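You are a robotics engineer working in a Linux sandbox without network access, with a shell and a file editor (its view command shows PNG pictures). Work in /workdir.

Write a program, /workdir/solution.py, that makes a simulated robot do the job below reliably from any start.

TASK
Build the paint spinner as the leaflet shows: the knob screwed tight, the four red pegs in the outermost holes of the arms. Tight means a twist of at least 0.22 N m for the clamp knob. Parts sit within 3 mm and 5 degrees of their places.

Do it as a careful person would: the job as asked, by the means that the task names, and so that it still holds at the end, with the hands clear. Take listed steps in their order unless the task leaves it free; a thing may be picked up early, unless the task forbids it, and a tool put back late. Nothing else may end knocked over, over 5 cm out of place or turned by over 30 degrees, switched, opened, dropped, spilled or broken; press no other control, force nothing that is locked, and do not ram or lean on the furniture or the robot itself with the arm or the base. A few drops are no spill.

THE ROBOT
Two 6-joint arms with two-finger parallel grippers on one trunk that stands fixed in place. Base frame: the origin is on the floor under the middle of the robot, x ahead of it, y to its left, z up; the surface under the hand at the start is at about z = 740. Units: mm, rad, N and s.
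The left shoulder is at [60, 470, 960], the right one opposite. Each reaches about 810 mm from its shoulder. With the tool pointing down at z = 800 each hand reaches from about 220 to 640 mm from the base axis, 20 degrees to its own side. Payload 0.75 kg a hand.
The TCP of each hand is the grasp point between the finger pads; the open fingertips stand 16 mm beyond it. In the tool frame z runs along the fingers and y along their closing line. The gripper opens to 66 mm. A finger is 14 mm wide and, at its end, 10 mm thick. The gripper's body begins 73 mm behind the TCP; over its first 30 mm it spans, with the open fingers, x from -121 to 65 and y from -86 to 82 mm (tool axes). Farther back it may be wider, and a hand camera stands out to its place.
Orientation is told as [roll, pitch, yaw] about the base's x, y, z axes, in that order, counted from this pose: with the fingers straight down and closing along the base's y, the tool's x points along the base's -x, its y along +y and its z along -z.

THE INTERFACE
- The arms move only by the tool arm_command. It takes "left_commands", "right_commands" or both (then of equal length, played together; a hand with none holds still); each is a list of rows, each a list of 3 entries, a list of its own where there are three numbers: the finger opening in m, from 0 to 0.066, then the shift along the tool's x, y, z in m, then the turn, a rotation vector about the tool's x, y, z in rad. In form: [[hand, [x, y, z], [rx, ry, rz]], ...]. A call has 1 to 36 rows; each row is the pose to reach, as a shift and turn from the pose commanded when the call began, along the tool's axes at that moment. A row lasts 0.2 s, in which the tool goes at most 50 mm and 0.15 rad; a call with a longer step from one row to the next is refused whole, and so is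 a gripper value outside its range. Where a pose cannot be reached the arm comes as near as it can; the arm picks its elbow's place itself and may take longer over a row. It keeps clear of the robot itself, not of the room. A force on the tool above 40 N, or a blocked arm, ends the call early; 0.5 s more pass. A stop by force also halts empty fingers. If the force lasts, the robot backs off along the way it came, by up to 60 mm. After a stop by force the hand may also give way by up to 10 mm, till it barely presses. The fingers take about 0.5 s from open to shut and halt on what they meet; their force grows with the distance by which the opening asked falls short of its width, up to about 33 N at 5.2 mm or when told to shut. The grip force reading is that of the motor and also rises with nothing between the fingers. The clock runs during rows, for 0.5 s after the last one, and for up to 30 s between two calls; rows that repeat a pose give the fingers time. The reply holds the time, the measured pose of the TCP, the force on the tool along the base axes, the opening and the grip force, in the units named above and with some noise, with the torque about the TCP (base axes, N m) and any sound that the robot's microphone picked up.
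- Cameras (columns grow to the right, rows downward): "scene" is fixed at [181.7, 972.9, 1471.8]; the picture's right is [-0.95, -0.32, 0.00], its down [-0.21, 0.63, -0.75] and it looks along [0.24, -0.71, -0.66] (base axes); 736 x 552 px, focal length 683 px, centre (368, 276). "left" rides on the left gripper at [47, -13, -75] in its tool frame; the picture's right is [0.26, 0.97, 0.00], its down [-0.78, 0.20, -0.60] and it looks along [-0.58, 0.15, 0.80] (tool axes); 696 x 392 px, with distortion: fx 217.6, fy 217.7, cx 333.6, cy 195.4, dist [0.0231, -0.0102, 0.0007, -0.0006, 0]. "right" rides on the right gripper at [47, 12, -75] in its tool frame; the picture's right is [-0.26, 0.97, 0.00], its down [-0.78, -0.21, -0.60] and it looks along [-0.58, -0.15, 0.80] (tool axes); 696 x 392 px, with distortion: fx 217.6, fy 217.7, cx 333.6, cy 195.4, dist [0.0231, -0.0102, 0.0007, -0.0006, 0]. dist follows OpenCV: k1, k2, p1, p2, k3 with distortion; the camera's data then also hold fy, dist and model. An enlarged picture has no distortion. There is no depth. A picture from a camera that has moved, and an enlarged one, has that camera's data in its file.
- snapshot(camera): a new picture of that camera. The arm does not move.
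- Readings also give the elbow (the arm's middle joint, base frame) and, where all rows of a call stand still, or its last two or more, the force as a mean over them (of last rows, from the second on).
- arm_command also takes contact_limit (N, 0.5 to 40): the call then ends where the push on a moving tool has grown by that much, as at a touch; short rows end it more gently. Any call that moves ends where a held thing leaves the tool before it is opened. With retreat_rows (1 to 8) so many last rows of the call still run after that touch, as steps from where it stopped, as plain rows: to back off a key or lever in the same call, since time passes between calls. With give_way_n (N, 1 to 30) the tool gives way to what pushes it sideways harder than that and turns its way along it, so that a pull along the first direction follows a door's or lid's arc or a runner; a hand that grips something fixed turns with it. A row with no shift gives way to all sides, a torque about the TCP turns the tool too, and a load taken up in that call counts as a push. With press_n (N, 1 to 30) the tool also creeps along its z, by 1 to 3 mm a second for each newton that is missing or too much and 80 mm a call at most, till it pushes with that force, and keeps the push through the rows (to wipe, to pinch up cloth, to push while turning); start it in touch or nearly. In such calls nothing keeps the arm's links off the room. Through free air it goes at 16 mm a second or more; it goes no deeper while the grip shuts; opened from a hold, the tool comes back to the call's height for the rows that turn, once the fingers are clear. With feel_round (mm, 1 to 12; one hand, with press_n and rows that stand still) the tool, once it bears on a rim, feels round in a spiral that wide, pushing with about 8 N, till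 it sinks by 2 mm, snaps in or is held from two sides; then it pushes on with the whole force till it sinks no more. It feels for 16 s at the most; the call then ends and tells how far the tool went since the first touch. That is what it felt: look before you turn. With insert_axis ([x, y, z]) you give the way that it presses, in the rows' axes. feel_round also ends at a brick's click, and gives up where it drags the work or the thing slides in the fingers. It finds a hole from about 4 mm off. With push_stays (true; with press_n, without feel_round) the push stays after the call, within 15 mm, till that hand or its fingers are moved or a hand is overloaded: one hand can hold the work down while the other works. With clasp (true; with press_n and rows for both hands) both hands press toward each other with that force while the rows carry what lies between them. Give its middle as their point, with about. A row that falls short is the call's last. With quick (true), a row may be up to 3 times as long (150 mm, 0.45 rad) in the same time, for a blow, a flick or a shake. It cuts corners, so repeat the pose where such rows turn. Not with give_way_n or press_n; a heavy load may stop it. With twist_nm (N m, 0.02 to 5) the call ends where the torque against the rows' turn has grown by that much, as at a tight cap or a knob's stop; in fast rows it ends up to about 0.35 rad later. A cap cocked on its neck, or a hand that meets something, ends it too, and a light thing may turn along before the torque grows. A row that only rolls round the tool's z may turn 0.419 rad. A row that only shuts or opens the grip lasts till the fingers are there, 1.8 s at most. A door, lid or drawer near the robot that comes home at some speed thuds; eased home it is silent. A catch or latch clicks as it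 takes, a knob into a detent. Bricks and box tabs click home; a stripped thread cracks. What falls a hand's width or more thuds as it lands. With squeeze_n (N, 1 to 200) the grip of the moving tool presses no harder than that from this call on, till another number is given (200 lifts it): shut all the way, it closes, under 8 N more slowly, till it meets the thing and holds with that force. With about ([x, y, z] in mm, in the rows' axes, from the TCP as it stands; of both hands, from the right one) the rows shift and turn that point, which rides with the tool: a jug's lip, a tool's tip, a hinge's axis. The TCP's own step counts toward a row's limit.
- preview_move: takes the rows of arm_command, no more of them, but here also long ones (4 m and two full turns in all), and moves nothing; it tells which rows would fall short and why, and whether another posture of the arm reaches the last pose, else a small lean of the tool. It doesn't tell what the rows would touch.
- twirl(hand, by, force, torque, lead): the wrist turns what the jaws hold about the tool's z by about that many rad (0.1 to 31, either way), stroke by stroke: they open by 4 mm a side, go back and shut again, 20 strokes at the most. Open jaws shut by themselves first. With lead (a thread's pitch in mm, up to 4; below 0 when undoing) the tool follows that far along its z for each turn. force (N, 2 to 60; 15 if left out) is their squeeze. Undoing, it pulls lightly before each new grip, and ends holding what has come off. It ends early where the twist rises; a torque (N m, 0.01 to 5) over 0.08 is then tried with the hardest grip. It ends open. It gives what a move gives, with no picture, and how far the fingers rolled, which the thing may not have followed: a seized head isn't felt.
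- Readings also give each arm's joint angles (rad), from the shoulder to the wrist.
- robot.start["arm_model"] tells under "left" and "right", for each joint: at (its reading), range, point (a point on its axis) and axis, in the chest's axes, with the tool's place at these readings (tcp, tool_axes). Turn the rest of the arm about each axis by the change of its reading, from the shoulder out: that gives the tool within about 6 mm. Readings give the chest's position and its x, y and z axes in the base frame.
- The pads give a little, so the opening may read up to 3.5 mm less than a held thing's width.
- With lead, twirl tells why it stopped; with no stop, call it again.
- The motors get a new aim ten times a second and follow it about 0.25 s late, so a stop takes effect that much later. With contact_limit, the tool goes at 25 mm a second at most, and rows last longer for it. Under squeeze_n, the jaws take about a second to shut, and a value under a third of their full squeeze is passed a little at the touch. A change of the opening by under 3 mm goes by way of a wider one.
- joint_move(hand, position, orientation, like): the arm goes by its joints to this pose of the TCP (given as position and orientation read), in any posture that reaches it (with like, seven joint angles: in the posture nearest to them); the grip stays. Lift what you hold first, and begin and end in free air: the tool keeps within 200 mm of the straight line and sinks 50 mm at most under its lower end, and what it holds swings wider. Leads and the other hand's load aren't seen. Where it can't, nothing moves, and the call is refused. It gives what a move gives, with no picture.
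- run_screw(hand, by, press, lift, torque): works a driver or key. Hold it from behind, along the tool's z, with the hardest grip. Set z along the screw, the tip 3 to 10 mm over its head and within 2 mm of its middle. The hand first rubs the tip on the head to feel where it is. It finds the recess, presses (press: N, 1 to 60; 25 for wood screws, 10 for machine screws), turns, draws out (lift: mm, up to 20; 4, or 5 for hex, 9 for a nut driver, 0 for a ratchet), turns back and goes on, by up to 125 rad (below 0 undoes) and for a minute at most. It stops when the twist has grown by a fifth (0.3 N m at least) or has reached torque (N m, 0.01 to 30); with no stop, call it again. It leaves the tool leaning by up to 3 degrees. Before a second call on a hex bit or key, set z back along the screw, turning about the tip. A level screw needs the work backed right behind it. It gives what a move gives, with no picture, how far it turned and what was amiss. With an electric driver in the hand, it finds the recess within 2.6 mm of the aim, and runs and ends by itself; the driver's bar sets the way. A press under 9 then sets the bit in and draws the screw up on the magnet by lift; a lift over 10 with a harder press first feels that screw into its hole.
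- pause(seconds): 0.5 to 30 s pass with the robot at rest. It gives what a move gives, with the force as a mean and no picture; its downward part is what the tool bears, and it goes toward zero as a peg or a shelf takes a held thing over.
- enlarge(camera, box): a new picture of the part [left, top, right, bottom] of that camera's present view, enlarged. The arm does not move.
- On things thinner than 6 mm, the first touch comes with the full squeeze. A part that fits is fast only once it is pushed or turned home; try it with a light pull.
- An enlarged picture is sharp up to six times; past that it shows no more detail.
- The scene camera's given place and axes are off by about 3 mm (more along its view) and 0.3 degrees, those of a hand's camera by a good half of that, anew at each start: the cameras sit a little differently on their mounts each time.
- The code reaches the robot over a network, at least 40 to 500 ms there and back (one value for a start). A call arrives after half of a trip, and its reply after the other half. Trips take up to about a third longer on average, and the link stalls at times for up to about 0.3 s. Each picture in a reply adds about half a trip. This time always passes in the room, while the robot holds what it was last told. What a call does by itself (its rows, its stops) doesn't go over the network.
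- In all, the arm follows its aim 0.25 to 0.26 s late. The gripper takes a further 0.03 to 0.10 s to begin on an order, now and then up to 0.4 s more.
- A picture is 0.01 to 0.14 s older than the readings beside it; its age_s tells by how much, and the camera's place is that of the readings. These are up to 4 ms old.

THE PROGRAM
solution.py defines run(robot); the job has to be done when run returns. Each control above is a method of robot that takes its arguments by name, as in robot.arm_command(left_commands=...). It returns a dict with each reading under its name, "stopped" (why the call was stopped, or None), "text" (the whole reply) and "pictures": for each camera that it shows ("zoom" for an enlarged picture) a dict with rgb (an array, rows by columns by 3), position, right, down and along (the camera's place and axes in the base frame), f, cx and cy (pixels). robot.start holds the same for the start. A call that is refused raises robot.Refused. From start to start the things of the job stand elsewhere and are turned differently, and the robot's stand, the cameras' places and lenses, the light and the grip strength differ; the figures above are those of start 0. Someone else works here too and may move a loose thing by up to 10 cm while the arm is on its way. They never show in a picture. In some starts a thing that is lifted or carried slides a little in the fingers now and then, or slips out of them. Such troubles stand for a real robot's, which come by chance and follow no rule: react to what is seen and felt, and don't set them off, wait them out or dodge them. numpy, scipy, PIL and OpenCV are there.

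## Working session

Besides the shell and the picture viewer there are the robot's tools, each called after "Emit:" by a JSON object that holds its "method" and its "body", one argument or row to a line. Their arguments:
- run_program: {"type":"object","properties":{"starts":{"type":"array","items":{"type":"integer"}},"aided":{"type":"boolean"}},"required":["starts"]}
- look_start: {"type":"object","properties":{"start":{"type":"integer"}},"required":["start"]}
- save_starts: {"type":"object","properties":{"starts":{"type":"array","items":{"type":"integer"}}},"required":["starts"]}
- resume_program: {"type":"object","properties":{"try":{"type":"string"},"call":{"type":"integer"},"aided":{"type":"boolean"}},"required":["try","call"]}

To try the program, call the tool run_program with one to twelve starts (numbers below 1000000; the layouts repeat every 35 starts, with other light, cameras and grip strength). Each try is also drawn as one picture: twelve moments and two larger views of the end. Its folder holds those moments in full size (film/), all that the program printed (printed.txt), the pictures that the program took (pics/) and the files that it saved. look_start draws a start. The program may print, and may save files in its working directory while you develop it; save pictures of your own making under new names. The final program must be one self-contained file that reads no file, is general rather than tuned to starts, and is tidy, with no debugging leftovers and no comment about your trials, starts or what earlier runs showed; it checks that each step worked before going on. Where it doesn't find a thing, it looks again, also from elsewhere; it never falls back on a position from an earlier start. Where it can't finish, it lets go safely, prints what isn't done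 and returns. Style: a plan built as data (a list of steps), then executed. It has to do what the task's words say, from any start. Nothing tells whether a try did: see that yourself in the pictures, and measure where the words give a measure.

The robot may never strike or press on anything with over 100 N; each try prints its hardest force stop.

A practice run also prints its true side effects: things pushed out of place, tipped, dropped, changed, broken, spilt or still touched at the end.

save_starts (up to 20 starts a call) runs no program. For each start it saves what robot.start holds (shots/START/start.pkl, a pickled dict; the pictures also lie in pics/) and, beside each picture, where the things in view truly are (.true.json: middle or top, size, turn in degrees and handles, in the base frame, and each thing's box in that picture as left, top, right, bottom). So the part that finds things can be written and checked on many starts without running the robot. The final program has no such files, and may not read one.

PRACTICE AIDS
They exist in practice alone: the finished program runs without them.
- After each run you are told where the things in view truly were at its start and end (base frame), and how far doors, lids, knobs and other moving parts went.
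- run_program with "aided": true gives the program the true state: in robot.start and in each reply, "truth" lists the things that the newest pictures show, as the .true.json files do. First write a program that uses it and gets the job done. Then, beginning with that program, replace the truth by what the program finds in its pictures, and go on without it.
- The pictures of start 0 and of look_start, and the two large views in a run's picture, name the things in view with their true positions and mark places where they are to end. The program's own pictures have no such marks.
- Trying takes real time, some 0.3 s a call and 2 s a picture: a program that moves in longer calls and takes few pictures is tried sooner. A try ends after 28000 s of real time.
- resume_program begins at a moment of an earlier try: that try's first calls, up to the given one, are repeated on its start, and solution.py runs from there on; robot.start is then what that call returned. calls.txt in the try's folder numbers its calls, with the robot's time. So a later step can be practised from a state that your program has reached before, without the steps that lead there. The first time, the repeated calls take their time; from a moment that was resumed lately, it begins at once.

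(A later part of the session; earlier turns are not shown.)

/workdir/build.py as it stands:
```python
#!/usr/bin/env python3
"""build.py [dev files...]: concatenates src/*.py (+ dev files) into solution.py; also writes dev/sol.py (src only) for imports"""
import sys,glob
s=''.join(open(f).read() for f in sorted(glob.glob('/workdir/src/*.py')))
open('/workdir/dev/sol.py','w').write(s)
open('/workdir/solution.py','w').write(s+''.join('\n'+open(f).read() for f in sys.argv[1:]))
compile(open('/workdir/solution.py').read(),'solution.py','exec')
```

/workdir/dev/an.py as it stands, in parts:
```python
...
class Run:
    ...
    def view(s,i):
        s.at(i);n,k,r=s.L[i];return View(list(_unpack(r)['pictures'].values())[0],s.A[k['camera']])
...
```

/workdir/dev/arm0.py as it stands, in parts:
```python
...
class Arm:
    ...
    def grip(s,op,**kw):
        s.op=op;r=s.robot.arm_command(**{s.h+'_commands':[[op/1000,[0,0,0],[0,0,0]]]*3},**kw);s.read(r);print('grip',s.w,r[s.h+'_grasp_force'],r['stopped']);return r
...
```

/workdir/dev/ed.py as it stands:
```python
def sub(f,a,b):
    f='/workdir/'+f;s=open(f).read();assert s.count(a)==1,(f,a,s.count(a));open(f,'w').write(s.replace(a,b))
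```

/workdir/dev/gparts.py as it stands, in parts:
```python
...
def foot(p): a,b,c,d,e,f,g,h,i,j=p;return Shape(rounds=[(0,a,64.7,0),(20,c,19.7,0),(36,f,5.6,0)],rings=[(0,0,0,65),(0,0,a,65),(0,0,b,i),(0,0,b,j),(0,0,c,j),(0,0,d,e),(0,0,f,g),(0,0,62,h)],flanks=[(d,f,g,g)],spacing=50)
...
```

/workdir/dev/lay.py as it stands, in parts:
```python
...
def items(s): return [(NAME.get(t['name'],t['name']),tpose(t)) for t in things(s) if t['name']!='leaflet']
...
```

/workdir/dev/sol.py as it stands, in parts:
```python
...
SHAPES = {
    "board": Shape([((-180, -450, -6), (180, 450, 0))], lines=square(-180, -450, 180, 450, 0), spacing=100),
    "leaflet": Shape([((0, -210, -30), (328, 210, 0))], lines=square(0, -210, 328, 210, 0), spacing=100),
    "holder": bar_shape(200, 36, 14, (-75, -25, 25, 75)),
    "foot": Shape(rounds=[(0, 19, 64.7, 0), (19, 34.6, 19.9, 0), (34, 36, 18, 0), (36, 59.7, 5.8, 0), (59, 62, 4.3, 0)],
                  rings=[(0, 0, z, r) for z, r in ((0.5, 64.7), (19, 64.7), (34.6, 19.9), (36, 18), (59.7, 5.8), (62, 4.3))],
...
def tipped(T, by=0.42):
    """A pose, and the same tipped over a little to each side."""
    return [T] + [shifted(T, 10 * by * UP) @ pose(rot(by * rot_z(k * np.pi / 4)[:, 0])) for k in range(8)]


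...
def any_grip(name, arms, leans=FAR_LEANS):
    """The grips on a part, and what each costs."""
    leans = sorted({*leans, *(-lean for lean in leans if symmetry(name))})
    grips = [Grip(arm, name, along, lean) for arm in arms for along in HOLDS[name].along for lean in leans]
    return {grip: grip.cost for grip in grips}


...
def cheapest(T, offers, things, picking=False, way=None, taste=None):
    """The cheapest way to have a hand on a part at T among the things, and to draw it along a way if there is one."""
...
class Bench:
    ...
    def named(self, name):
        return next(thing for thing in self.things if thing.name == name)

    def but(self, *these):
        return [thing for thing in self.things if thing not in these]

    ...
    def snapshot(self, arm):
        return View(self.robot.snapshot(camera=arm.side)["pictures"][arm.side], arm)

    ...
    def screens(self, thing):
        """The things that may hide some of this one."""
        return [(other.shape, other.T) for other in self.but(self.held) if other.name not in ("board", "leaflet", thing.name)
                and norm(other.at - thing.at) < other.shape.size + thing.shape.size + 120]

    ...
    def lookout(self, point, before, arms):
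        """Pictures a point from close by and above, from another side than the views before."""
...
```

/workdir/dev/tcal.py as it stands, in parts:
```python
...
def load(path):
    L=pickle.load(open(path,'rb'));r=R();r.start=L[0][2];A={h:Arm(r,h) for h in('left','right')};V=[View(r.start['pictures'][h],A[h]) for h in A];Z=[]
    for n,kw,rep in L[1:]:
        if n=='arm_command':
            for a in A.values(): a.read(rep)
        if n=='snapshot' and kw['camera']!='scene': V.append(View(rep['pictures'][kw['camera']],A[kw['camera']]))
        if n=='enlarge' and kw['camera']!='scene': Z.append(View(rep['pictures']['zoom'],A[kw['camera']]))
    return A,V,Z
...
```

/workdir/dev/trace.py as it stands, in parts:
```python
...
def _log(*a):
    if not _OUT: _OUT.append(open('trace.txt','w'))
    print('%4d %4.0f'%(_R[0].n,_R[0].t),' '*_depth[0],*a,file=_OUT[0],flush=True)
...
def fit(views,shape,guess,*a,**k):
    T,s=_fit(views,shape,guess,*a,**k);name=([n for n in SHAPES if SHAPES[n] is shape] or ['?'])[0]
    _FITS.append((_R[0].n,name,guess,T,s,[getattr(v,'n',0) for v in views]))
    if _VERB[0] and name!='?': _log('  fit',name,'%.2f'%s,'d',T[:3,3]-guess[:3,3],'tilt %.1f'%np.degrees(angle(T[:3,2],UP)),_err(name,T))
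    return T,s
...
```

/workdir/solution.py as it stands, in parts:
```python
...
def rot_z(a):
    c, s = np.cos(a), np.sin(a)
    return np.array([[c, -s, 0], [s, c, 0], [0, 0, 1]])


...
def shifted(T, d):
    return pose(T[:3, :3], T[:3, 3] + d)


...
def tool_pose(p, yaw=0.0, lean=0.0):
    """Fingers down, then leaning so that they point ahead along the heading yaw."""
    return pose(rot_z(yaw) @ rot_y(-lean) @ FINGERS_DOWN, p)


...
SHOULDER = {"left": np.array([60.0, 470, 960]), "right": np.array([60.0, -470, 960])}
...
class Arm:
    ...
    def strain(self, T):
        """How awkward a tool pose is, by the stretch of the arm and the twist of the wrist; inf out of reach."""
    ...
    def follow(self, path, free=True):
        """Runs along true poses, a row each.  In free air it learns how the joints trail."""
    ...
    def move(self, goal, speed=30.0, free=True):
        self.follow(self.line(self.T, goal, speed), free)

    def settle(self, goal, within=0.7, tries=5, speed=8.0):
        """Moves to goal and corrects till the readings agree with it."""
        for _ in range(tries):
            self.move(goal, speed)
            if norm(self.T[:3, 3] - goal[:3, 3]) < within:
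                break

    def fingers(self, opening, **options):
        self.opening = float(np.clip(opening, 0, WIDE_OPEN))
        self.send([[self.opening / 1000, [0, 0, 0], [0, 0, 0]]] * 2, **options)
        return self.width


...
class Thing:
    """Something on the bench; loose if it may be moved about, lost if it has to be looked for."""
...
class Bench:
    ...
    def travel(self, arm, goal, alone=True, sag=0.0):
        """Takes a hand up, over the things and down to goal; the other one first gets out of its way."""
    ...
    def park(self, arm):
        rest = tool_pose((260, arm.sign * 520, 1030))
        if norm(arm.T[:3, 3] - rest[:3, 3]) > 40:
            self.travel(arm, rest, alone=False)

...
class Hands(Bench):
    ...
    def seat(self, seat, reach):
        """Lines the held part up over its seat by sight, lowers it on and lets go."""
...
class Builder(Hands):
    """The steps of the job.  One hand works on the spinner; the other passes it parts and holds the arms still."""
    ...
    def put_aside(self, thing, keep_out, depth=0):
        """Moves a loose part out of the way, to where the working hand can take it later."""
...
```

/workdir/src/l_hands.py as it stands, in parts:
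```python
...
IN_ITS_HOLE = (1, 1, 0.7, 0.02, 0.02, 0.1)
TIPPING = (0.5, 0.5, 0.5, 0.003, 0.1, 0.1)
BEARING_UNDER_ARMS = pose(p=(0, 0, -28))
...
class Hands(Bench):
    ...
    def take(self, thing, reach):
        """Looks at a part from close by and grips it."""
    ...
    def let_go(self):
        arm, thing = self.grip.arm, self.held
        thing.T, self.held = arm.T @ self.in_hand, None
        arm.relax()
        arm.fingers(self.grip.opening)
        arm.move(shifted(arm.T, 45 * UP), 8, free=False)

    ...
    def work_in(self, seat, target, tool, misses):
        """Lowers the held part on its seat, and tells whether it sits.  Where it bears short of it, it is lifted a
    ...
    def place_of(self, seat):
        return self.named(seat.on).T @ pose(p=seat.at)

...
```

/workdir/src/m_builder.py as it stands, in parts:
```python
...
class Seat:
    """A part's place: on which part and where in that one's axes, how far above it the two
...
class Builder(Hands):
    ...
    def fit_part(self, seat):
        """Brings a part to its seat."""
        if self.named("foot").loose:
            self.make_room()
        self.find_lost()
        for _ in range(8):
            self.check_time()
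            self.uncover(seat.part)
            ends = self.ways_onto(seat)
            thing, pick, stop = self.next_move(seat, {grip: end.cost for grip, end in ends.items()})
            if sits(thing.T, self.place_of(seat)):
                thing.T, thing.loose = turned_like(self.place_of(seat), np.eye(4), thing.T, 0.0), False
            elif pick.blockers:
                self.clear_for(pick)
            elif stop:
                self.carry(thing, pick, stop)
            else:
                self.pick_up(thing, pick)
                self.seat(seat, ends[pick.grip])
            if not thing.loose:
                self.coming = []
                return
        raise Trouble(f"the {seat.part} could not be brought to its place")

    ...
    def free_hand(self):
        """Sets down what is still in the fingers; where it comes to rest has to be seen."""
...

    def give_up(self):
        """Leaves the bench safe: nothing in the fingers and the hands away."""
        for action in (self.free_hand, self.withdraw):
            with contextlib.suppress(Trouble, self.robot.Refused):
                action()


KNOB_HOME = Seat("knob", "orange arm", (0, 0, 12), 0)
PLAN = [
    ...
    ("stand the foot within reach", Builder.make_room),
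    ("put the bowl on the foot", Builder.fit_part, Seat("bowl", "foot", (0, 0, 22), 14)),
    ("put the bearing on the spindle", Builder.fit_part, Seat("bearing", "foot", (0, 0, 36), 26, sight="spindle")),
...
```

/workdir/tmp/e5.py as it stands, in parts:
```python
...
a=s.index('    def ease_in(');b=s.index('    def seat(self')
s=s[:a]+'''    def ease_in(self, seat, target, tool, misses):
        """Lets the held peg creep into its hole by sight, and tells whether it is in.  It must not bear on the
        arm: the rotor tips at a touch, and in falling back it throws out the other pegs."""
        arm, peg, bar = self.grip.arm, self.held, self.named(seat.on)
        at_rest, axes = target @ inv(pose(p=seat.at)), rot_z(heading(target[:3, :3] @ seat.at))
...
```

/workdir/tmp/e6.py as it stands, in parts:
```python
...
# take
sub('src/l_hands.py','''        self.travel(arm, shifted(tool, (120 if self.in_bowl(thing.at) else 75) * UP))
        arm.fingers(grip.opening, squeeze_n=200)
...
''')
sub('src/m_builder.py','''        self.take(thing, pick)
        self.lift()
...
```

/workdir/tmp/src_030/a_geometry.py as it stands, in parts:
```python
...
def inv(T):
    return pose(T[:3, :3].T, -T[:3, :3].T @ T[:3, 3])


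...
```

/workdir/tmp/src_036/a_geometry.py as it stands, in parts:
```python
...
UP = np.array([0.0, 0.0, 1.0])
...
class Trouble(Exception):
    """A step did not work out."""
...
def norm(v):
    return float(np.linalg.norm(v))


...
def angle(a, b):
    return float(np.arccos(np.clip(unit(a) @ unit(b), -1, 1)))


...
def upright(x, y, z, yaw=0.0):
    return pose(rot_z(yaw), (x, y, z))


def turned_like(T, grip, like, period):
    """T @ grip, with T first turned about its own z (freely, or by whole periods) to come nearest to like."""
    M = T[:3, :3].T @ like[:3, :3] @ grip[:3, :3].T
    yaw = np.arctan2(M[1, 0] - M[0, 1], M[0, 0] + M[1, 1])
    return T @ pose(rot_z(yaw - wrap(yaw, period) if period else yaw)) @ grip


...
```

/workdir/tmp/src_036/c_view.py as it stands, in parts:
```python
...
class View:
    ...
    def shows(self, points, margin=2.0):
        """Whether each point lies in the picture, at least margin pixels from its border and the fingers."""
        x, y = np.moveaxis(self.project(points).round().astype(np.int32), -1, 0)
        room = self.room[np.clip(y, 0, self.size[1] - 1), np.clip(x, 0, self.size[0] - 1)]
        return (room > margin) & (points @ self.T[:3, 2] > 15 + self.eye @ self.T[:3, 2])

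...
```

```bash
cd /workdir; grep -n "def unmasked" -A8 src/c_view.py; grep -n "def turned_like" -A10 src/a_geometry.py; cat dev/rec.py | head -50; cat > tmp/e7.py <<'E'
import sys;sys.path.insert(0,'dev')
from ed import sub
sub('src/m_builder.py','''    def give_up(self):''','''    def level_bowl(self):
        """Looks whether the bowl still sits on the foot; if it is cocked, works it down again by its rim."""
        bowl, home = self.named("bowl"), self.place_of(BOWL_HOME)
        for _ in range(3):
            bowl.loose = True
            views = self.lookout(home[:3, 3] + 75 * UP, [], [self.worker]) or [self.snapshot(self.worker)]
            T, support = max((fit(views, bowl.shape, T, COCKED, self.screens(bowl), 12) for T in tipped(home, 0.17)),
                             key=lambda found: found[1] + found[0][2, 2])
            if support < 0.6 or angle(T[:3, 2], UP) < 0.06 and T[2, 3] < home[2, 3] + 7:
                bowl.T, bowl.loose, bowl.lost = home, False, False
                return
            bowl.T = T
            pick = cheapest(T, any_grip("bowl", self.arms), self.but(bowl), True)
            if not pick.grip:
                break
            self.take(bowl, pick)
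            with contextlib.suppress(Trouble):
                self.work_in(dataclasses.replace(BOWL_HOME, depth=9), home, turned_like(home, inv(self.in_hand), pick.tool, 0.0), [])
            self.let_go()
        raise Trouble("the bowl is cocked on the foot")

    def recover(self):
        """Puts right what a mishap may have left behind."""
        self.free_hand()
        if self.worker and not self.coming:
            self.level_bowl()

    def give_up(self):''')
sub('src/m_builder.py','''KNOB_HOME = Seat(''','''BOWL_HOME = Seat("bowl", "foot", (0, 0, 22), 14)
KNOB_HOME = Seat(''')
sub('src/m_builder.py','''Builder.fit_part, Seat("bowl", "foot", (0, 0, 22), 14)),''','''Builder.fit_part, BOWL_HOME),''')
sub('src/m_builder.py','''        for _ in range(8):
            try:
                builder.free_hand()
''','''        for attempt in range(8):
            try:
                if attempt:
                    builder.recover()
''')
sub('src/l_hands.py','''TIPPING = ''','''COCKED = (8, 8, 8, 0.1, 0.1, 0.1)
TIPPING = ''')
E
python tmp/e7.py; ./build.py dev/rec.py dev/trace.py; cd dev; cat > t30.py <<'E'
from an import *
for name,home,calls in (('036_start30',(334,261),None),):
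    r=Run(name)
    for i,(n,k,_) in enumerate(r.L):
        if n=='snapshot' and i>150:
            v=r.view(i)
            if norm(v.eye[:2]-home)<150 and v.shows(np.array([[*home,780.]]),3)[0]:
                t=time.time();T,s=max((fit([v],SHAPES['bowl'],T,COCKED,(),12) for T in tipped(upright(*home,768),0.17)),key=lambda f:f[1]+f[0][2,2])
                print(i,v.eye,T[:3,3],'%.2f tilt %.2f'%(s,angle(T[:3,2],UP)),'%.1fs'%(time.time()-t))
E
python t30.py
```

```text
62:    def unmasked(self):
63-        """The same view with nothing in the way of what lies in the picture."""
64-        view = copy.copy(self)
65-        view.room, view.screens = np.full_like(self.room, 99), []
66-        return view
67-
68-    def project(self, points):
69-        T = self.T.astype(points.dtype)
70-        x, y, z = np.tensordot(T[:3, :3], points - T[:3, 3], (0, -1))
93:def turned_like(T, grip, like, period):
94-    """T @ grip, with T first turned about its own z (freely, or by whole periods) to come nearest to like."""
95-    M = T[:3, :3].T @ like[:3, :3] @ grip[:3, :3].T
96-    yaw = np.arctan2(M[1, 0] - M[0, 1], M[0, 0] + M[1, 1])
97-    return T @ pose(rot_z(yaw - wrap(yaw, period) if period else yaw)) @ grip
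98-
99-
100-def tool_pose(p, yaw=0.0, lean=0.0):
101-    """Fingers down, then leaning so that they point ahead along the heading yaw."""
102-    return pose(rot_z(yaw) @ rot_y(-lean) @ FINGERS_DOWN, p)


# ---- dev recorder; REPLAY=(folder, n) repeats the first n replies of that try (use with resume_program call=n)
import pickle as _pk, traceback as _tb, time as _time, os as _os
REPLAY=None
def _pack(r): return dict(r,pictures={c:dict(p,rgb=cv2.imencode('.png',p['rgb'],[cv2.IMWRITE_PNG_COMPRESSION,1])[1]) for c,p in (r.get('pictures') or {}).items()})
def _unpack(r): return dict(r,pictures={c:dict(p,rgb=cv2.imdecode(p['rgb'],1) if p['rgb'].ndim<3 else p['rgb']) for c,p in (r.get('pictures') or {}).items()})
def _read(path):
    for p in [path]+[path+str(k) for k in range(1,40)]:
        if not _os.path.exists(p): return
        f=open(p,'rb')
        while True:
            try: x=_pk.load(f)
            except EOFError: break
            yield from (x if isinstance(x,list) else [x])
class Recorder:
    def __init__(s,robot):
        s.r=robot;s.Refused=robot.Refused;s.warned=False;s.start=robot.start;s.upto=0;s.part=0;s.t=0
        if REPLAY: s.old=_read(f'/workdir/runs/{REPLAY[0]}/log.pkl');s.upto=REPLAY[1];s.start=_unpack(next(s.old)[2])
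        s.f=open('log.pkl','wb');_pk.dump(('start',{},_pack(s.start)),s.f);s.n=0;s.truth=s.start.get('truth')
    def __getattr__(s,name):
        def call(**kw):
            if s.n<s.upto:
                n,k,r=next(s.old);r=_unpack(r)
                if (n!=name or sorted(k)!=sorted(kw)) and not s.warned: s.warned=True;print('REPLAY MISMATCH at',s.n+1,n,name)
                for key in kw:
                    if key.endswith('_commands') and key in k: kw[key][:]=k[key]
                kw=k
            else: r=getattr(s.r,name)(**kw)
            s.n+=1;_pk.dump((name,kw,_pack(r)),s.f);s.t=r.get('time_s',s.t)
            if s.f.tell()>30e6: s.f.close();s.part+=1;s.f=open('log.pkl%d'%s.part,'wb')
            if r.get('truth'): s.truth=r['truth']
            return r
        return call
    def save(s): s.f.close()
158 [ 439.6  285.6 1090.8] [332.7 260.2 767.4] 0.81 tilt 0.01 1.0s
162 [ 391.6  348.4 1076.3] [332.5 260.1 767.1] 0.74 tilt 0.01 0.9s
166 [ 371.5  180.6 1044.7] [332.9 260.6 768.1] 0.88 tilt 0.01 1.0s
```

```bash
cd /workdir; cat > dev/extra2.py <<'E'


# ---- dev: own drops on the way to the seat, a cocked bowl, plan cut after the knob
import sys as _sys
ALLOWANCE=1750.0
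_S={}
def _state(name):
    for t in (_R[0].truth or []):
        if name.split()[0] in t['name'] and 'holder' not in t['name'] and name!='peg': return {k:v for k,v in t.items() if k in('centre','tilt','turn','size')}
def _setup(self):
    rng=np.random.default_rng(int(abs(self.robot.start['left_position'][1])*10)+5)
    _S['rng']=rng;_S['drops']={n:[rng.uniform(20,230)] for n in('bearing','hub','blue arm','orange arm','knob')}
    _S['cock']=rng.choice(['bearing','hub','blue arm','none','none']);_log('INJECT',_S['drops'],_S['cock'])
    far=max((t for t in self.things if t.name=='peg'),key=lambda t:min(norm(t.at[:2]-s[:2]) for s in SHOULDER.values()))
    if min(norm(far.at[:2]-s[:2]) for s in SHOULDER.values())>715:
        self.worker=self.arms[0];self.coming=[Thing('bowl',shifted(self.named('foot').T,22*UP))];self.put_aside(far,[])
_bring=Builder.bring
def _br(self,goal):
    name,arm=self.held.name,self.grip.arm
    if _sys._getframe(1).f_code.co_name!='line_up' or not _S['drops'].get(name): return _bring(self,goal)
    d=_S['drops'][name].pop();foot=self.named('foot').at
    def cut(path,free=True):
        del arm.follow;top=max(T[2,3] for T in path);ds=[norm((T@self.in_hand)[:2,3]-foot[:2])+1000*(T[2,3]<top-3) for T in path]
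        k=next((k for k,x in enumerate(ds) if x<d),int(np.argmin(ds)));arm.follow(path[:k+1])
    self.park(arm.partner);arm.follow=cut;self.travel(arm,goal)
    at=(arm.T@self.in_hand)[:3,3];arm.fingers(self.grip.width+9);arm.fingers(0)
    _log('OWNDROP',name,at,'r %.0f'%norm(at[:2]-foot[:2]));raise Trouble('own drop')
Builder.bring=_br
_fp=Builder.fit_part
def _fit_part(self,seat):
    if _S['cock']==seat.part:
        _S['cock']='';arm=self.worker;b=self.named('bowl').at;a=_S['rng'].uniform(-1.5,1.5);o=rot_z(a)[:,0]
        T=tool_pose(b+123*o+(84+16)*UP,a+np.pi/2*(1 if a<0 else -1))
        if arm.strain(T)<5:
            self.travel(arm,shifted(T,30*UP));arm.fingers(0);arm.settle(shifted(T,4*UP),1.5,3)
            try: arm.move(shifted(T,-30*UP-6*o),4,free=False);_log('PRESSED',arm.force,arm.T[:3,3]-T[:3,3])
            finally: arm.move(shifted(T,60*UP),10,free=False)
            raise Trouble('own press')
    return _fp(self,seat)
Builder.fit_part=_fit_part
def _told(f,what):
    def g(self,*a):
        try: return f(self,*a)
        finally:
            t=a[0] if a else self.named('bowl');_log('AFTER',what,t.name,t.at,'tilt %.0f'%np.degrees(angle(t.T[:3,2],UP)),'lost'*t.lost,'TRUE',_state(t.name))
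    return g
Builder.find=_told(Builder.find,'find');Builder.level_bowl=_told(Builder.level_bowl,'level')
PLAN=[(t,getattr(Builder,'fit_part') if a and isinstance(a[0],Seat) else f,*a) for t,f,*a in PLAN]
PLAN=PLAN[:1]+[('setup',_setup)]+PLAN[1:8]+PLAN[-1:]
E
./build.py dev/rec.py dev/trace.py dev/extra2.py && python -c "
import sys;sys.path.insert(0,'.')
import solution as s;print([(p[0],p[1].__name__) for p in s.PLAN])"; cp -r src tmp/src_037; grep -n "def _wrap" -A3 dev/trace.py | head -5; python - <<'E'
import json;print(json.load(open('/workdir/shots/27/pics/000_scene.true.json'))[:2] if isinstance(json.load(open('/workdir/shots/27/pics/000_scene.true.json')),list) else str(json.load(open('/workdir/shots/27/pics/000_scene.true.json')))[:600])
E
```

```text
[('find the parts', 'g'), ('setup', '_setup'), ('stand the foot within reach', 'g'), ('put the bowl on the foot', '_fit_part'), ('put the bearing on the spindle', '_fit_part'), ('put the hub on the bearing', '_fit_part'), ('lay the blue arm on the hub', '_fit_part'), ('lay the orange arm across it', '_fit_part'), ('set the knob on the stud', '_fit_part'), ('take the hands away', 'withdraw')]
17:def _wrap(cls,name,after=None):
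18-    f=getattr(cls,name)
19-    def g(self,*a,**k):
20-        if not after: _log(name,*[s for s in map(_show,a) if s])
{'time_s': 0.0, 'things': [{'name': 'spinner foot', 'centre': [441.0, 36.0, 777.0], 'size': [130.0, 130.0, 62.0], 'yaw': 105.0, 'tilt': 0, 'foot_top_z': [746.0, 808.0], 'box': [325, 239, 377, 276]}, {'name': 'splash bowl', 'centre': [450.0, 362.0, 788.0], 'size': [250.0, 250.0, 84.0], 'yaw': 71.0, 'tilt': 0, 'foot_top_z': [746.0, 830.0], 'box': [249, 152, 321, 219]}, {'name': 'ball bearing', 'centre': [271.0, -39.0, 751.0], 'size': [32.0, 32.0, 10.0], 'yaw': 62.0, 'tilt': 0, 'foot_top_z': [746.0, 756.0]}, {'name': 'spinner hub', 'centre': [315.0, -374.0, 772.0], 'size': [48.0, 48.0, 53.0], 'ya
```

```bash
cd /workdir; sed -i "s/'tilt','turn','size'/'tilt','yaw'/" dev/extra2.py; ./build.py dev/rec.py dev/trace.py dev/extra2.py
```

```text
(no output)
```

Emit:
{"method": "run_program", "body": {
  "starts": [27,29,30,31,1,3,8,17,20,26],
  "aided": true
}}

```text
start 27: the program ran to its end; ended at 984 s after 580 calls; force stops 0; side effects: none; picture: runs/038_start27/film.png
truly, at the start (base frame, mm): spinner foot middle [441.0, 36.0, 777.0], turned 105.0 degrees; splash bowl middle [450.0, 362.0, 788.0], turned 71.0 degrees; ball bearing middle [271.0, -39.0, 751.0], turned 62.0 degrees; spinner hub middle [315.0, -374.0, 772.0], turned -112.0 degrees; blue spinner arm middle [418.0, -295.0, 752.0], turned -90.0 degrees; orange spinner arm middle [458.0, -467.0, 750.0], turned 9.0 degrees; carrier peg middle [571.0, 0.0, 766.0], turned 130.0 degrees; carrier peg middle [556.0, -144.0, 766.0], turned 127.0 degrees; carrier peg middle [309.0, -151.0, 766.0], turned 101.0 degrees; carrier peg middle [779.0, -295.0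, 760.0], turned -151.0 degrees; clamp knob middle [488.0, -289.0, 755.0], turned -25.0 degrees; spinner board middle [448.0, -5.0, 743.0], turned -90.0 degrees; peg holder middle [553.0, -295.0, 753.0], turned -90.0 degrees; spinner leaflet middle [742.0, -1.0, 873.0], turned -90.0 degrees
truly, at the end (base frame, mm): splash bowl middle [332.0, 300.0, 820.0], turned 82.0 degrees; ball bearing middle [350.0, -27.0, 751.0], turned 135.0 degrees; spinner hub middle [314.0, -373.0, 772.0], turned -112.0 degrees; blue spinner arm middle [417.0, -294.0, 752.0], turned -90.0 degrees; orange spinner arm middle [458.0, -467.0, 750.0], turned 9.0 degrees; carrier peg middle [570.0, 2.0, 766.0], turned 130.0 degrees; carrier peg middle [555.0, -142.0, 766.0], turned 127.0 degrees; carrier peg middle [308.0, -149.0, 766.0], turned 101.0 degrees; carrier peg middle [524.0, 193.0, 766.0], turned -104.0 degrees; clamp knob middle [487.0, -288.0, 755.0], turned -25.0 degrees; teal t-shirt middle [300.0, -845.0, 762.0]
put the bearing on the spindle: own press
put the bearing on the spindle: own drop
put the bearing on the spindle: the foot is not seen
put the bearing on the spindle: the foot is not seen
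put the bearing on the spindle: the foot is not seen
put the bearing on the spindle: the foot is not seen
put the bearing on the spindle: the foot is not seen
put the bearing on the spindle: the foot is not seen
not done: put the bearing on the spindle; put the hub on the bearing; lay the blue arm on the hub; lay the orange arm across it; set the knob on the stud; take the hands away

start 29: the program ran to its end; ended at 1795 s after 642 calls; force stops 0; side effects: none; picture: runs/038_start29/film.png
truly, at the start (base frame, mm): spinner foot middle [436.0, 239.0, 777.0], turned 175.0 degrees; splash bowl middle [473.0, 492.0, 788.0], turned -19.0 degrees; ball bearing middle [305.0, 254.0, 751.0], turned 167.0 degrees; spinner hub middle [663.0, -95.0, 766.0], turned 63.0 degrees; blue spinner arm middle [407.0, -97.0, 752.0], turned -91.0 degrees; orange spinner arm middle [287.0, 96.0, 752.0], turned 106.0 degrees; carrier peg middle [558.0, 233.0, 766.0], turned -99.0 degrees; carrier peg middle [384.0, 30.0, 766.0], turned 160.0 degrees; carrier peg middle [296.0, -87.0, 766.0], turned -17.0 degrees; carrier peg middle [305.0, -131.0, 766.0], turned -120.0 degrees; clamp knob middle [421.0, -242.0, 755.0], turned 148.0 degrees; spinner board middle [441.0, 193.0, 743.0], turned -91.0 degrees; peg holder middle [542.0, -99.0, 753.0], turned -91.0 degrees
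truly, at the end (base frame, mm): splash bowl middle [459.0, 191.0, 810.0], turned -58.0 degrees; spinner hub middle [459.0, 191.0, 812.0], turned 61.0 degrees; blue spinner arm middle [439.0, 155.0, 782.0], turned -29.0 degrees; orange spinner arm middle [287.0, 95.0, 752.0], turned 106.0 degrees; carrier peg middle [584.0, 322.0, 766.0], turned -90.0 degrees; carrier peg middle [385.0, 30.0, 766.0], turned 160.0 degrees; carrier peg middle [296.0, -87.0, 766.0], turned -17.0 degrees; carrier peg middle [305.0, -131.0, 766.0], turned -120.0 degrees; clamp knob middle [421.0, -242.0, 755.0], turned 148.0 degrees; teal t-shirt middle [300.0, -645.0, 762.0]
put the bearing on the spindle: own drop
put the hub on the bearing: own drop
lay the blue arm on the hub: own drop
lay the blue arm on the hub: the blue arm is nowhere to be seen
lay the blue arm on the hub: the bowl is not where it was
lay the blue arm on the hub: it takes too long
lay the blue arm on the hub: it takes too long
lay the blue arm on the hub: it takes too long
lay the blue arm on the hub: it takes too long
lay the blue arm on the hub: it takes too long
not done: lay the blue arm on the hub; lay the orange arm across it; set the knob on the stud; take the hands away

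start 30: the program ran to its end; ended at 2094 s after 1044 calls; force stops 0; side effects: sp hub on the floor; picture: runs/038_start30/film.png
truly, at the start (base frame, mm): spinner foot middle [440.0, 221.0, 777.0], turned 166.0 degrees; splash bowl middle [427.0, 541.0, 788.0], turned 74.0 degrees; ball bearing middle [319.0, 180.0, 751.0], turned -138.0 degrees; spinner hub middle [328.0, -25.0, 772.0], turned 159.0 degrees; blue spinner arm middle [409.0, -110.0, 752.0], turned -90.0 degrees; orange spinner arm middle [402.0, 88.0, 752.0], turned -8.0 degrees; carrier peg middle [600.0, -125.0, 766.0], turned 27.0 degrees; carrier peg middle [639.0, -90.0, 760.0], turned -119.0 degrees; carrier peg middle [363.0, -260.0, 766.0], turned -7.0 degrees; carrier peg middle [418.0, 39.0, 766.0], turned 97.0 degrees; clamp knob middle [463.0, -74.0, 755.0], turned 108.0 degrees; peg holder middle [544.0, -111.0, 753.0], turned -90.0 degrees; spinner board middle [441.0, 180.0, 743.0], turned -90.0 degrees
truly, at the end (base frame, mm): spinner foot middle [336.0, 257.0, 777.0], turned 168.0 degrees; splash bowl middle [336.0, 258.0, 810.0], turned 28.0 degrees; ball bearing middle [336.0, 257.0, 787.0], turned -122.0 degrees; spinner hub middle [329.0, -19.0, 24.0], turned -127.0 degrees; blue spinner arm middle [409.0, -110.0, 752.0], turned -90.0 degrees; orange spinner arm middle [402.0, 88.0, 752.0], turned -8.0 degrees; carrier peg middle [600.0, -126.0, 766.0], turned 27.0 degrees; carrier peg middle [639.0, -90.0, 760.0], turned -119.0 degrees; carrier peg middle [363.0, -260.0, 766.0], turned -7.0 degrees; carrier peg middle [418.0, 39.0, 766.0], turned 97.0 degrees; clamp knob middle [463.0, -75.0, 755.0], turned 108.0 degrees; teal t-shirt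 middle [300.0, -645.0, 762.0]
put the bearing on the spindle: own drop
put the bearing on the spindle: the bowl is cocked on the foot
put the hub on the bearing: own drop
put the hub on the bearing: the hub is nowhere to be seen
put the hub on the bearing: the hub is nowhere to be seen
put the hub on the bearing: the bowl is cocked on the foot
put the hub on the bearing: the bowl is cocked on the foot
put the hub on the bearing: it takes too long
put the hub on the bearing: it takes too long
put the hub on the bearing: it takes too long
not done: put the hub on the bearing; lay the blue arm on the hub; lay the orange arm across it; set the knob on the stud; take the hands away

start 31: the program ran to its end; ended at 1738 s after 1071 calls; force stops 0; side effects: none; picture: runs/038_start31/film.png
truly, at the start (base frame, mm): spinner foot middle [401.0, 358.0, 777.0], turned 95.0 degrees; splash bowl middle [444.0, 643.0, 788.0], turned 123.0 degrees; ball bearing middle [429.0, -210.0, 745.0], turned -101.0 degrees; spinner hub middle [287.0, -154.0, 772.0], turned -28.0 degrees; blue spinner arm middle [266.0, 16.0, 752.0], turned 88.0 degrees; orange spinner arm middle [469.0, 23.0, 752.0], turned 76.0 degrees; carrier peg middle [589.0, 227.0, 766.0], turned 31.0 degrees; carrier peg middle [438.0, 173.0, 766.0], turned 45.0 degrees; carrier peg middle [596.0, -133.0, 766.0], turned 166.0 degrees; carrier peg middle [550.0, 143.0, 766.0], turned -99.0 degrees; clamp knob middle [527.0, -155.0, 755.0], turned -70.0 degrees; spinner board middle [444.0, 285.0, 743.0], turned -91.0 degrees; peg holder middle [543.0, -7.0, 753.0], turned -91.0 degrees; spinner leaflet middle [745.0, 295.0, 873.0], turned -90.0 degrees
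truly, at the end (base frame, mm): splash bowl middle [337.0, 279.0, 810.0], turned 61.0 degrees; blue spinner arm middle [298.0, 240.0, 798.0], turned 135.0 degrees; orange spinner arm middle [443.0, 478.0, 752.0], turned 179.0 degrees; carrier peg middle [589.0, 227.0, 766.0], turned 31.0 degrees; carrier peg middle [500.0, 193.0, 766.0], turned 48.0 degrees; carrier peg middle [596.0, -133.0, 766.0], turned 166.0 degrees; carrier peg middle [550.0, 142.0, 766.0], turned -99.0 degrees; clamp knob middle [527.0, -155.0, 755.0], turned -70.0 degrees; teal t-shirt middle [300.0, -545.0, 762.0]; spinner board middle [444.0, 284.0, 743.0], turned -91.0 degrees
put the bearing on the spindle: own drop
put the hub on the bearing: own drop
lay the blue arm on the hub: own drop
lay the orange arm across it: own drop
lay the orange arm across it: the blue arm is not seen
lay the orange arm across it: the orange arm does not go on
lay the orange arm across it: the blue arm is not seen
lay the orange arm across it: the blue arm is not seen
lay the orange arm across it: the blue arm is not seen
lay the orange arm across it: the blue arm is not seen
lay the orange arm across it: the left hand was stopped: stopped in row 10 (left hand): the held thing left the tool; the commanded pose is now the measured one
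not done: lay the orange arm across it; set the knob on the stud; take the hands away

start 1: the program ran to its end; ended at 1890 s after 1090 calls; force stops 0; side effects: none; picture: runs/038_start1/film.png
truly, at the start (base frame, mm): spinner foot middle [544.0, 8.0, 777.0], turned -71.0 degrees; splash bowl middle [443.0, 351.0, 788.0], turned 139.0 degrees; ball bearing middle [292.0, 18.0, 751.0], turned -176.0 degrees; spinner hub middle [283.0, -53.0, 772.0], turned 151.0 degrees; blue spinner arm middle [404.0, -86.0, 752.0], turned 88.0 degrees; orange spinner arm middle [487.0, -312.0, 752.0], turned -102.0 degrees; carrier peg middle [281.0, -231.0, 766.0], turned -34.0 degrees; carrier peg middle [370.0, -290.0, 766.0], turned 91.0 degrees; carrier peg middle [621.0, -313.0, 766.0], turned -45.0 degrees; carrier peg middle [563.0, -332.0, 766.0], turned 46.0 degrees; clamp knob middle [683.0, -190.0, 749.0], turned 27.0 degrees; spinner board middle [448.0, 95.0, 743.0], turned -90.0 degrees; peg holder middle [553.0, -195.0, 753.0], turned -90.0 degrees; spinner leaflet middle [745.0, 95.0, 873.0], turned -90.0 degrees
truly, at the end (base frame, mm): splash bowl middle [455.0, 180.0, 810.0], turned 122.0 degrees; spinner hub middle [455.0, 180.0, 812.0], turned 172.0 degrees; blue spinner arm middle [455.0, 180.0, 822.0], turned -8.0 degrees; orange spinner arm middle [525.0, 377.0, 752.0], turned -180.0 degrees; carrier peg middle [281.0, -231.0, 766.0], turned -34.0 degrees; carrier peg middle [370.0, -290.0, 766.0], turned 91.0 degrees; carrier peg middle [621.0, -313.0, 766.0], turned -45.0 degrees; carrier peg middle [563.0, -332.0, 766.0], turned 46.0 degrees; clamp knob middle [683.0, -190.0, 749.0], turned 27.0 degrees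; teal t-shirt middle [300.0, -745.0, 762.0]
stand the foot within reach: the left hand was stopped: stopped in row 3 (left hand): the held thing left the tool; the commanded pose is now the measured one
put the bearing on the spindle: own drop
put the hub on the bearing: the left hand was stopped: stopped in row 11 (left hand): the held thing left the tool; the commanded pose is now the measured one
lay the blue arm on the hub: own drop
lay the blue arm on the hub: the hub is not seen
lay the orange arm across it: own drop
lay the orange arm across it: the orange arm does not go on
lay the orange arm across it: the orange arm does not go on
lay the orange arm across it: it takes too long
lay the orange arm across it: it takes too long
lay the orange arm across it: it takes too long
lay the orange arm across it: it takes too long
lay the orange arm across it: it takes too long
not done: lay the orange arm across it; set the knob on the stud; take the hands away

start 3: the program ran to its end; ended at 1823 s after 1018 calls; force stops 0; side effects: none; picture: runs/038_start3/film.png
truly, at the start (base frame, mm): spinner foot middle [541.0, 237.0, 777.0], turned 113.0 degrees; splash bowl middle [402.0, 515.0, 788.0], turned 125.0 degrees; ball bearing middle [404.0, -311.0, 745.0], turned 8.0 degrees; spinner hub middle [320.0, -112.0, 772.0], turned 20.0 degrees; blue spinner arm middle [425.0, -33.0, 752.0], turned 96.0 degrees; orange spinner arm middle [473.0, -95.0, 752.0], turned -90.0 degrees; carrier peg middle [518.0, 45.0, 766.0], turned 61.0 degrees; carrier peg middle [622.0, -5.0, 766.0], turned 135.0 degrees; carrier peg middle [614.0, -166.0, 766.0], turned 35.0 degrees; carrier peg middle [559.0, 122.0, 766.0], turned -143.0 degrees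; clamp knob middle [359.0, 12.0, 755.0], turned -85.0 degrees; peg holder middle [553.0, -95.0, 753.0], turned -90.0 degrees; spinner board middle [448.0, 195.0, 743.0], turned -90.0 degrees
truly, at the end (base frame, mm): splash bowl middle [376.0, 217.0, 810.0], turned 69.0 degrees; spinner hub middle [377.0, 217.0, 812.0], turned 93.0 degrees; blue spinner arm middle [377.0, 217.0, 824.0], turned -87.0 degrees; orange spinner arm middle [330.0, 183.0, 813.0], turned -55.0 degrees; carrier peg middle [518.0, 45.0, 766.0], turned 61.0 degrees; carrier peg middle [527.0, 370.0, 766.0], turned -153.0 degrees; carrier peg middle [614.0, -166.0, 766.0], turned 35.0 degrees; carrier peg middle [559.0, 122.0, 766.0], turned -143.0 degrees; clamp knob middle [359.0, 12.0, 755.0], turned -85.0 degrees; teal t-shirt middle [300.0, -645.0, 762.0]
put the bearing on the spindle: own drop
put the hub on the bearing: own drop
put the hub on the bearing: something has been moved
lay the blue arm on the hub: own drop
lay the blue arm on the hub: the hub is not seen
lay the blue arm on the hub: the bowl is cocked on the foot
lay the blue arm on the hub: the bowl is cocked on the foot
lay the orange arm across it: own drop
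lay the orange arm across it: it takes too long
lay the orange arm across it: it takes too long
lay the orange arm across it: it takes too long
lay the orange arm across it: it takes too long
lay the orange arm across it: it takes too long
lay the orange arm across it: it takes too long
lay the orange arm across it: it takes too long
not done: lay the orange arm across it; set the knob on the stud; take the hands away

start 8: the program ran to its end; ended at 1618 s after 814 calls; force stops 0; side effects: none; picture: runs/038_start8/film.png
truly, at the start (base frame, mm): spinner foot middle [525.0, 187.0, 777.0], turned -97.0 degrees; splash bowl middle [421.0, 451.0, 788.0], turned -176.0 degrees; ball bearing middle [313.0, -244.0, 751.0], turned 41.0 degrees; spinner hub middle [348.0, 6.0, 772.0], turned -165.0 degrees; blue spinner arm middle [418.0, -95.0, 752.0], turned -90.0 degrees; orange spinner arm middle [473.0, -95.0, 752.0], turned -90.0 degrees; carrier peg middle [272.0, -5.0, 766.0], turned 66.0 degrees; carrier peg middle [474.0, 67.0, 766.0], turned -92.0 degrees; carrier peg middle [509.0, -45.0, 766.0], turned -54.0 degrees; carrier peg middle [292.0, -156.0, 766.0], turned 163.0 degrees; clamp knob middle [444.0, -237.0, 755.0], turned 126.0 degrees; spinner board middle [448.0, 195.0, 743.0], turned -90.0 degrees; peg holder middle [553.0, -95.0, 753.0], turned -90.0 degrees
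truly, at the end (base frame, mm): spinner foot middle [399.0, 214.0, 777.0], turned -95.0 degrees; splash bowl middle [399.0, 214.0, 810.0], turned 154.0 degrees; spinner hub middle [399.0, 214.0, 812.0], turned 103.0 degrees; blue spinner arm middle [399.0, 214.0, 822.0], turned -77.0 degrees; orange spinner arm middle [399.0, 214.0, 822.0], turned 13.0 degrees; carrier peg middle [272.0, -5.0, 766.0], turned 66.0 degrees; carrier peg middle [474.0, 67.0, 766.0], turned -92.0 degrees; carrier peg middle [292.0, -156.0, 766.0], turned 163.0 degrees; clamp knob middle [452.0, 190.0, 781.0], turned 26.0 degrees; teal t-shirt middle [300.0, -645.0, 762.0]
put the bearing on the spindle: own drop
put the hub on the bearing: own drop
lay the blue arm on the hub: own drop
lay the blue arm on the hub: the blue arm is not in its place
lay the orange arm across it: own drop
set the knob on the stud: own drop
set the knob on the stud: the knob is out of reach
set the knob on the stud: the knob is out of reach
set the knob on the stud: the knob is out of reach
set the knob on the stud: the knob is out of reach
set the knob on the stud: the knob is out of reach
set the knob on the stud: the knob is out of reach
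set the knob on the stud: the knob is out of reach
not done: set the knob on the stud; take the hands away

start 17: the program ran to its end; ended at 541 s after 244 calls; force stops 0; side effects: none; picture: runs/038_start17/film.png
truly, at the start (base frame, mm): spinner foot middle [527.0, 347.0, 777.0], turned -84.0 degrees; splash bowl middle [400.0, 598.0, 788.0], turned 170.0 degrees; ball bearing middle [498.0, 110.0, 751.0], turned 23.0 degrees; spinner hub middle [401.0, 196.0, 772.0], turned 161.0 degrees; blue spinner arm middle [405.0, -47.0, 752.0], turned -90.0 degrees; orange spinner arm middle [669.0, -140.0, 746.0], turned -97.0 degrees; carrier peg middle [472.0, 180.0, 766.0], turned -84.0 degrees; carrier peg middle [344.0, 135.0, 766.0], turned 165.0 degrees; carrier peg middle [573.0, 228.0, 766.0], turned 87.0 degrees; carrier peg middle [469.0, -201.0, 766.0], turned 28.0 degrees; clamp knob middle [371.0, -211.0, 754.0], turned -11.0 degrees; spinner board middle [438.0, 243.0, 743.0], turned -90.0 degrees; peg holder middle [540.0, -48.0, 753.0], turned -90.0 degrees; spinner leaflet middle [739.0, 230.0, 873.0], turned -89.0 degrees
truly, at the end (base frame, mm): spinner foot middle [332.0, 253.0, 777.0], turned -81.0 degrees; splash bowl middle [332.0, 252.0, 810.0], turned 113.0 degrees; ball bearing middle [438.0, 155.0, 751.0], turned -7.0 degrees; spinner hub middle [559.0, 478.0, 772.0], turned -159.0 degrees; blue spinner arm middle [405.0, -47.0, 752.0], turned -90.0 degrees; orange spinner arm middle [669.0, -140.0, 746.0], turned -97.0 degrees; carrier peg middle [515.0, 201.0, 754.0], turned -63.0 degrees; carrier peg middle [534.0, 175.0, 766.0], turned -178.0 degrees; carrier peg middle [572.0, 228.0, 766.0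], turned 87.0 degrees; carrier peg middle [469.0, -201.0, 766.0], turned 28.0 degrees; clamp knob middle [371.0, -212.0, 754.0], turned -11.0 degrees; teal t-shirt middle [300.0, -595.0, 762.0]; spinner board middle [437.0, 243.0, 743.0], turned -90.0 degrees
put the bearing on the spindle: own drop
put the bearing on the spindle: something has been moved
put the bearing on the spindle: the peg cannot be put aside
put the bearing on the spindle: the peg cannot be put aside
put the bearing on the spindle: the peg cannot be put aside
put the bearing on the spindle: the peg cannot be put aside
put the bearing on the spindle: the peg cannot be put aside
put the bearing on the spindle: the peg cannot be put aside
not done: put the bearing on the spindle; put the hub on the bearing; lay the blue arm on the hub; lay the orange arm across it; set the knob on the stud; take the hands away

start 20: the program ran to its end; ended at 1105 s after 590 calls; force stops 0; side effects: none; picture: runs/038_start20/film.png
truly, at the start (base frame, mm): spinner foot middle [367.0, 94.0, 777.0], turned 25.0 degrees; splash bowl middle [388.0, 449.0, 788.0], turned -178.0 degrees; ball bearing middle [313.0, -121.0, 751.0], turned -91.0 degrees; spinner hub middle [516.0, 49.0, 772.0], turned 92.0 degrees; blue spinner arm middle [408.0, -198.0, 752.0], turned -91.0 degrees; orange spinner arm middle [463.0, -199.0, 752.0], turned -91.0 degrees; carrier peg middle [378.0, -64.0, 766.0], turned 174.0 degrees; carrier peg middle [333.0, -262.0, 766.0], turned -107.0 degrees; carrier peg middle [554.0, 98.0, 766.0], turned -70.0 degrees; carrier peg middle [323.0, -202.0, 766.0], turned 52.0 degrees; clamp knob middle [503.0, -339.0, 755.0], turned -92.0 degrees; spinner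 board middle [443.0, 91.0, 743.0], turned -91.0 degrees; peg holder middle [543.0, -201.0, 753.0], turned -91.0 degrees
truly, at the end (base frame, mm): spinner foot middle [388.0, 140.0, 777.0], turned 38.0 degrees; splash bowl middle [394.0, 145.0, 819.0], turned 148.0 degrees; ball bearing middle [388.0, 141.0, 787.0], turned 163.0 degrees; spinner hub middle [475.0, 194.0, 793.0], turned -175.0 degrees; blue spinner arm middle [549.0, 265.0, 752.0], turned 104.0 degrees; orange spinner arm middle [463.0, -199.0, 752.0], turned -91.0 degrees; carrier peg middle [378.0, -64.0, 766.0], turned 174.0 degrees; carrier peg middle [333.0, -262.0, 766.0], turned -107.0 degrees; carrier peg middle [555.0, 98.0, 766.0], turned -70.0 degrees; carrier peg middle [323.0, -202.0, 766.0], turned 52.0 degrees; clamp knob middle [503.0, -339.0, 755.0], turned -92.0 degrees; teal t-shirt middle [300.0, -745.0, 762.0]
put the bearing on the spindle: own drop
put the hub on the bearing: own drop
lay the blue arm on the hub: own press
lay the blue arm on the hub: the blue arm is not where it was
lay the blue arm on the hub: own drop
lay the blue arm on the hub: the fingers do not get hold of the blue arm
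lay the blue arm on the hub: the hub is not seen
lay the blue arm on the hub: the hub is not seen
lay the blue arm on the hub: the hub is not seen
lay the blue arm on the hub: the hub is not seen
not done: lay the blue arm on the hub; lay the orange arm across it; set the knob on the stud; take the hands away

start 26: the program ran to its end; ended at 1795 s after 667 calls; force stops 0; side effects: sp hub on the floor; picture: runs/038_start26/film.png
truly, at the start (base frame, mm): spinner foot middle [481.0, 127.0, 777.0], turned 147.0 degrees; splash bowl middle [442.0, 497.0, 788.0], turned -67.0 degrees; ball bearing middle [608.0, 76.0, 751.0], turned -153.0 degrees; spinner hub middle [284.0, -159.0, 772.0], turned -155.0 degrees; blue spinner arm middle [418.0, -145.0, 752.0], turned -90.0 degrees; orange spinner arm middle [473.0, -145.0, 752.0], turned -90.0 degrees; carrier peg middle [624.0, -208.0, 766.0], turned 164.0 degrees; carrier peg middle [521.0, -297.0, 766.0], turned 126.0 degrees; carrier peg middle [304.0, -297.0, 766.0], turned 160.0 degrees; carrier peg middle [611.0, 4.0, 766.0], turned 77.0 degrees; clamp knob middle [362.0, -197.0, 755.0], turned 154.0 degrees; spinner board middle [448.0, 145.0, 743.0], turned -90.0 degrees; peg holder middle [553.0, -145.0, 753.0], turned -90.0 degrees; spinner leaflet middle [744.0, 135.0, 873.0], turned -90.0 degrees
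truly, at the end (base frame, mm): spinner foot middle [457.0, 194.0, 777.0], turned 145.0 degrees; splash bowl middle [456.0, 194.0, 810.0], turned -103.0 degrees; ball bearing middle [457.0, 193.0, 787.0], turned -139.0 degrees; spinner hub middle [812.0, 1347.0, 24.0], turned -178.0 degrees; blue spinner arm middle [418.0, -145.0, 752.0], turned -90.0 degrees; orange spinner arm middle [473.0, -145.0, 752.0], turned -90.0 degrees; carrier peg middle [624.0, -208.0, 766.0], turned 164.0 degrees; carrier peg middle [521.0, -297.0, 766.0], turned 126.0 degrees; carrier peg middle [304.0, -297.0, 766.0], turned 160.0 degrees; carrier peg middle [590.0, 299.0, 766.0], turned -169.0 degrees; clamp knob middle [362.0, -197.0, 755.0], turned 154.0 degrees; teal t-shirt middle [300.0, -695.0, 762.0]
put the bearing on the spindle: own press
put the bearing on the spindle: own drop
put the hub on the bearing: own drop
put the hub on the bearing: the hub is nowhere to be seen
put the hub on the bearing: the hub is nowhere to be seen
put the hub on the bearing: it takes too long
put the hub on the bearing: it takes too long
put the hub on the bearing: it takes too long
put the hub on the bearing: it takes too long
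put the hub on the bearing: it takes too long
not done: put the hub on the bearing; lay the blue arm on the hub; lay the orange arm across it; set the knob on the stud; take the hands away
```

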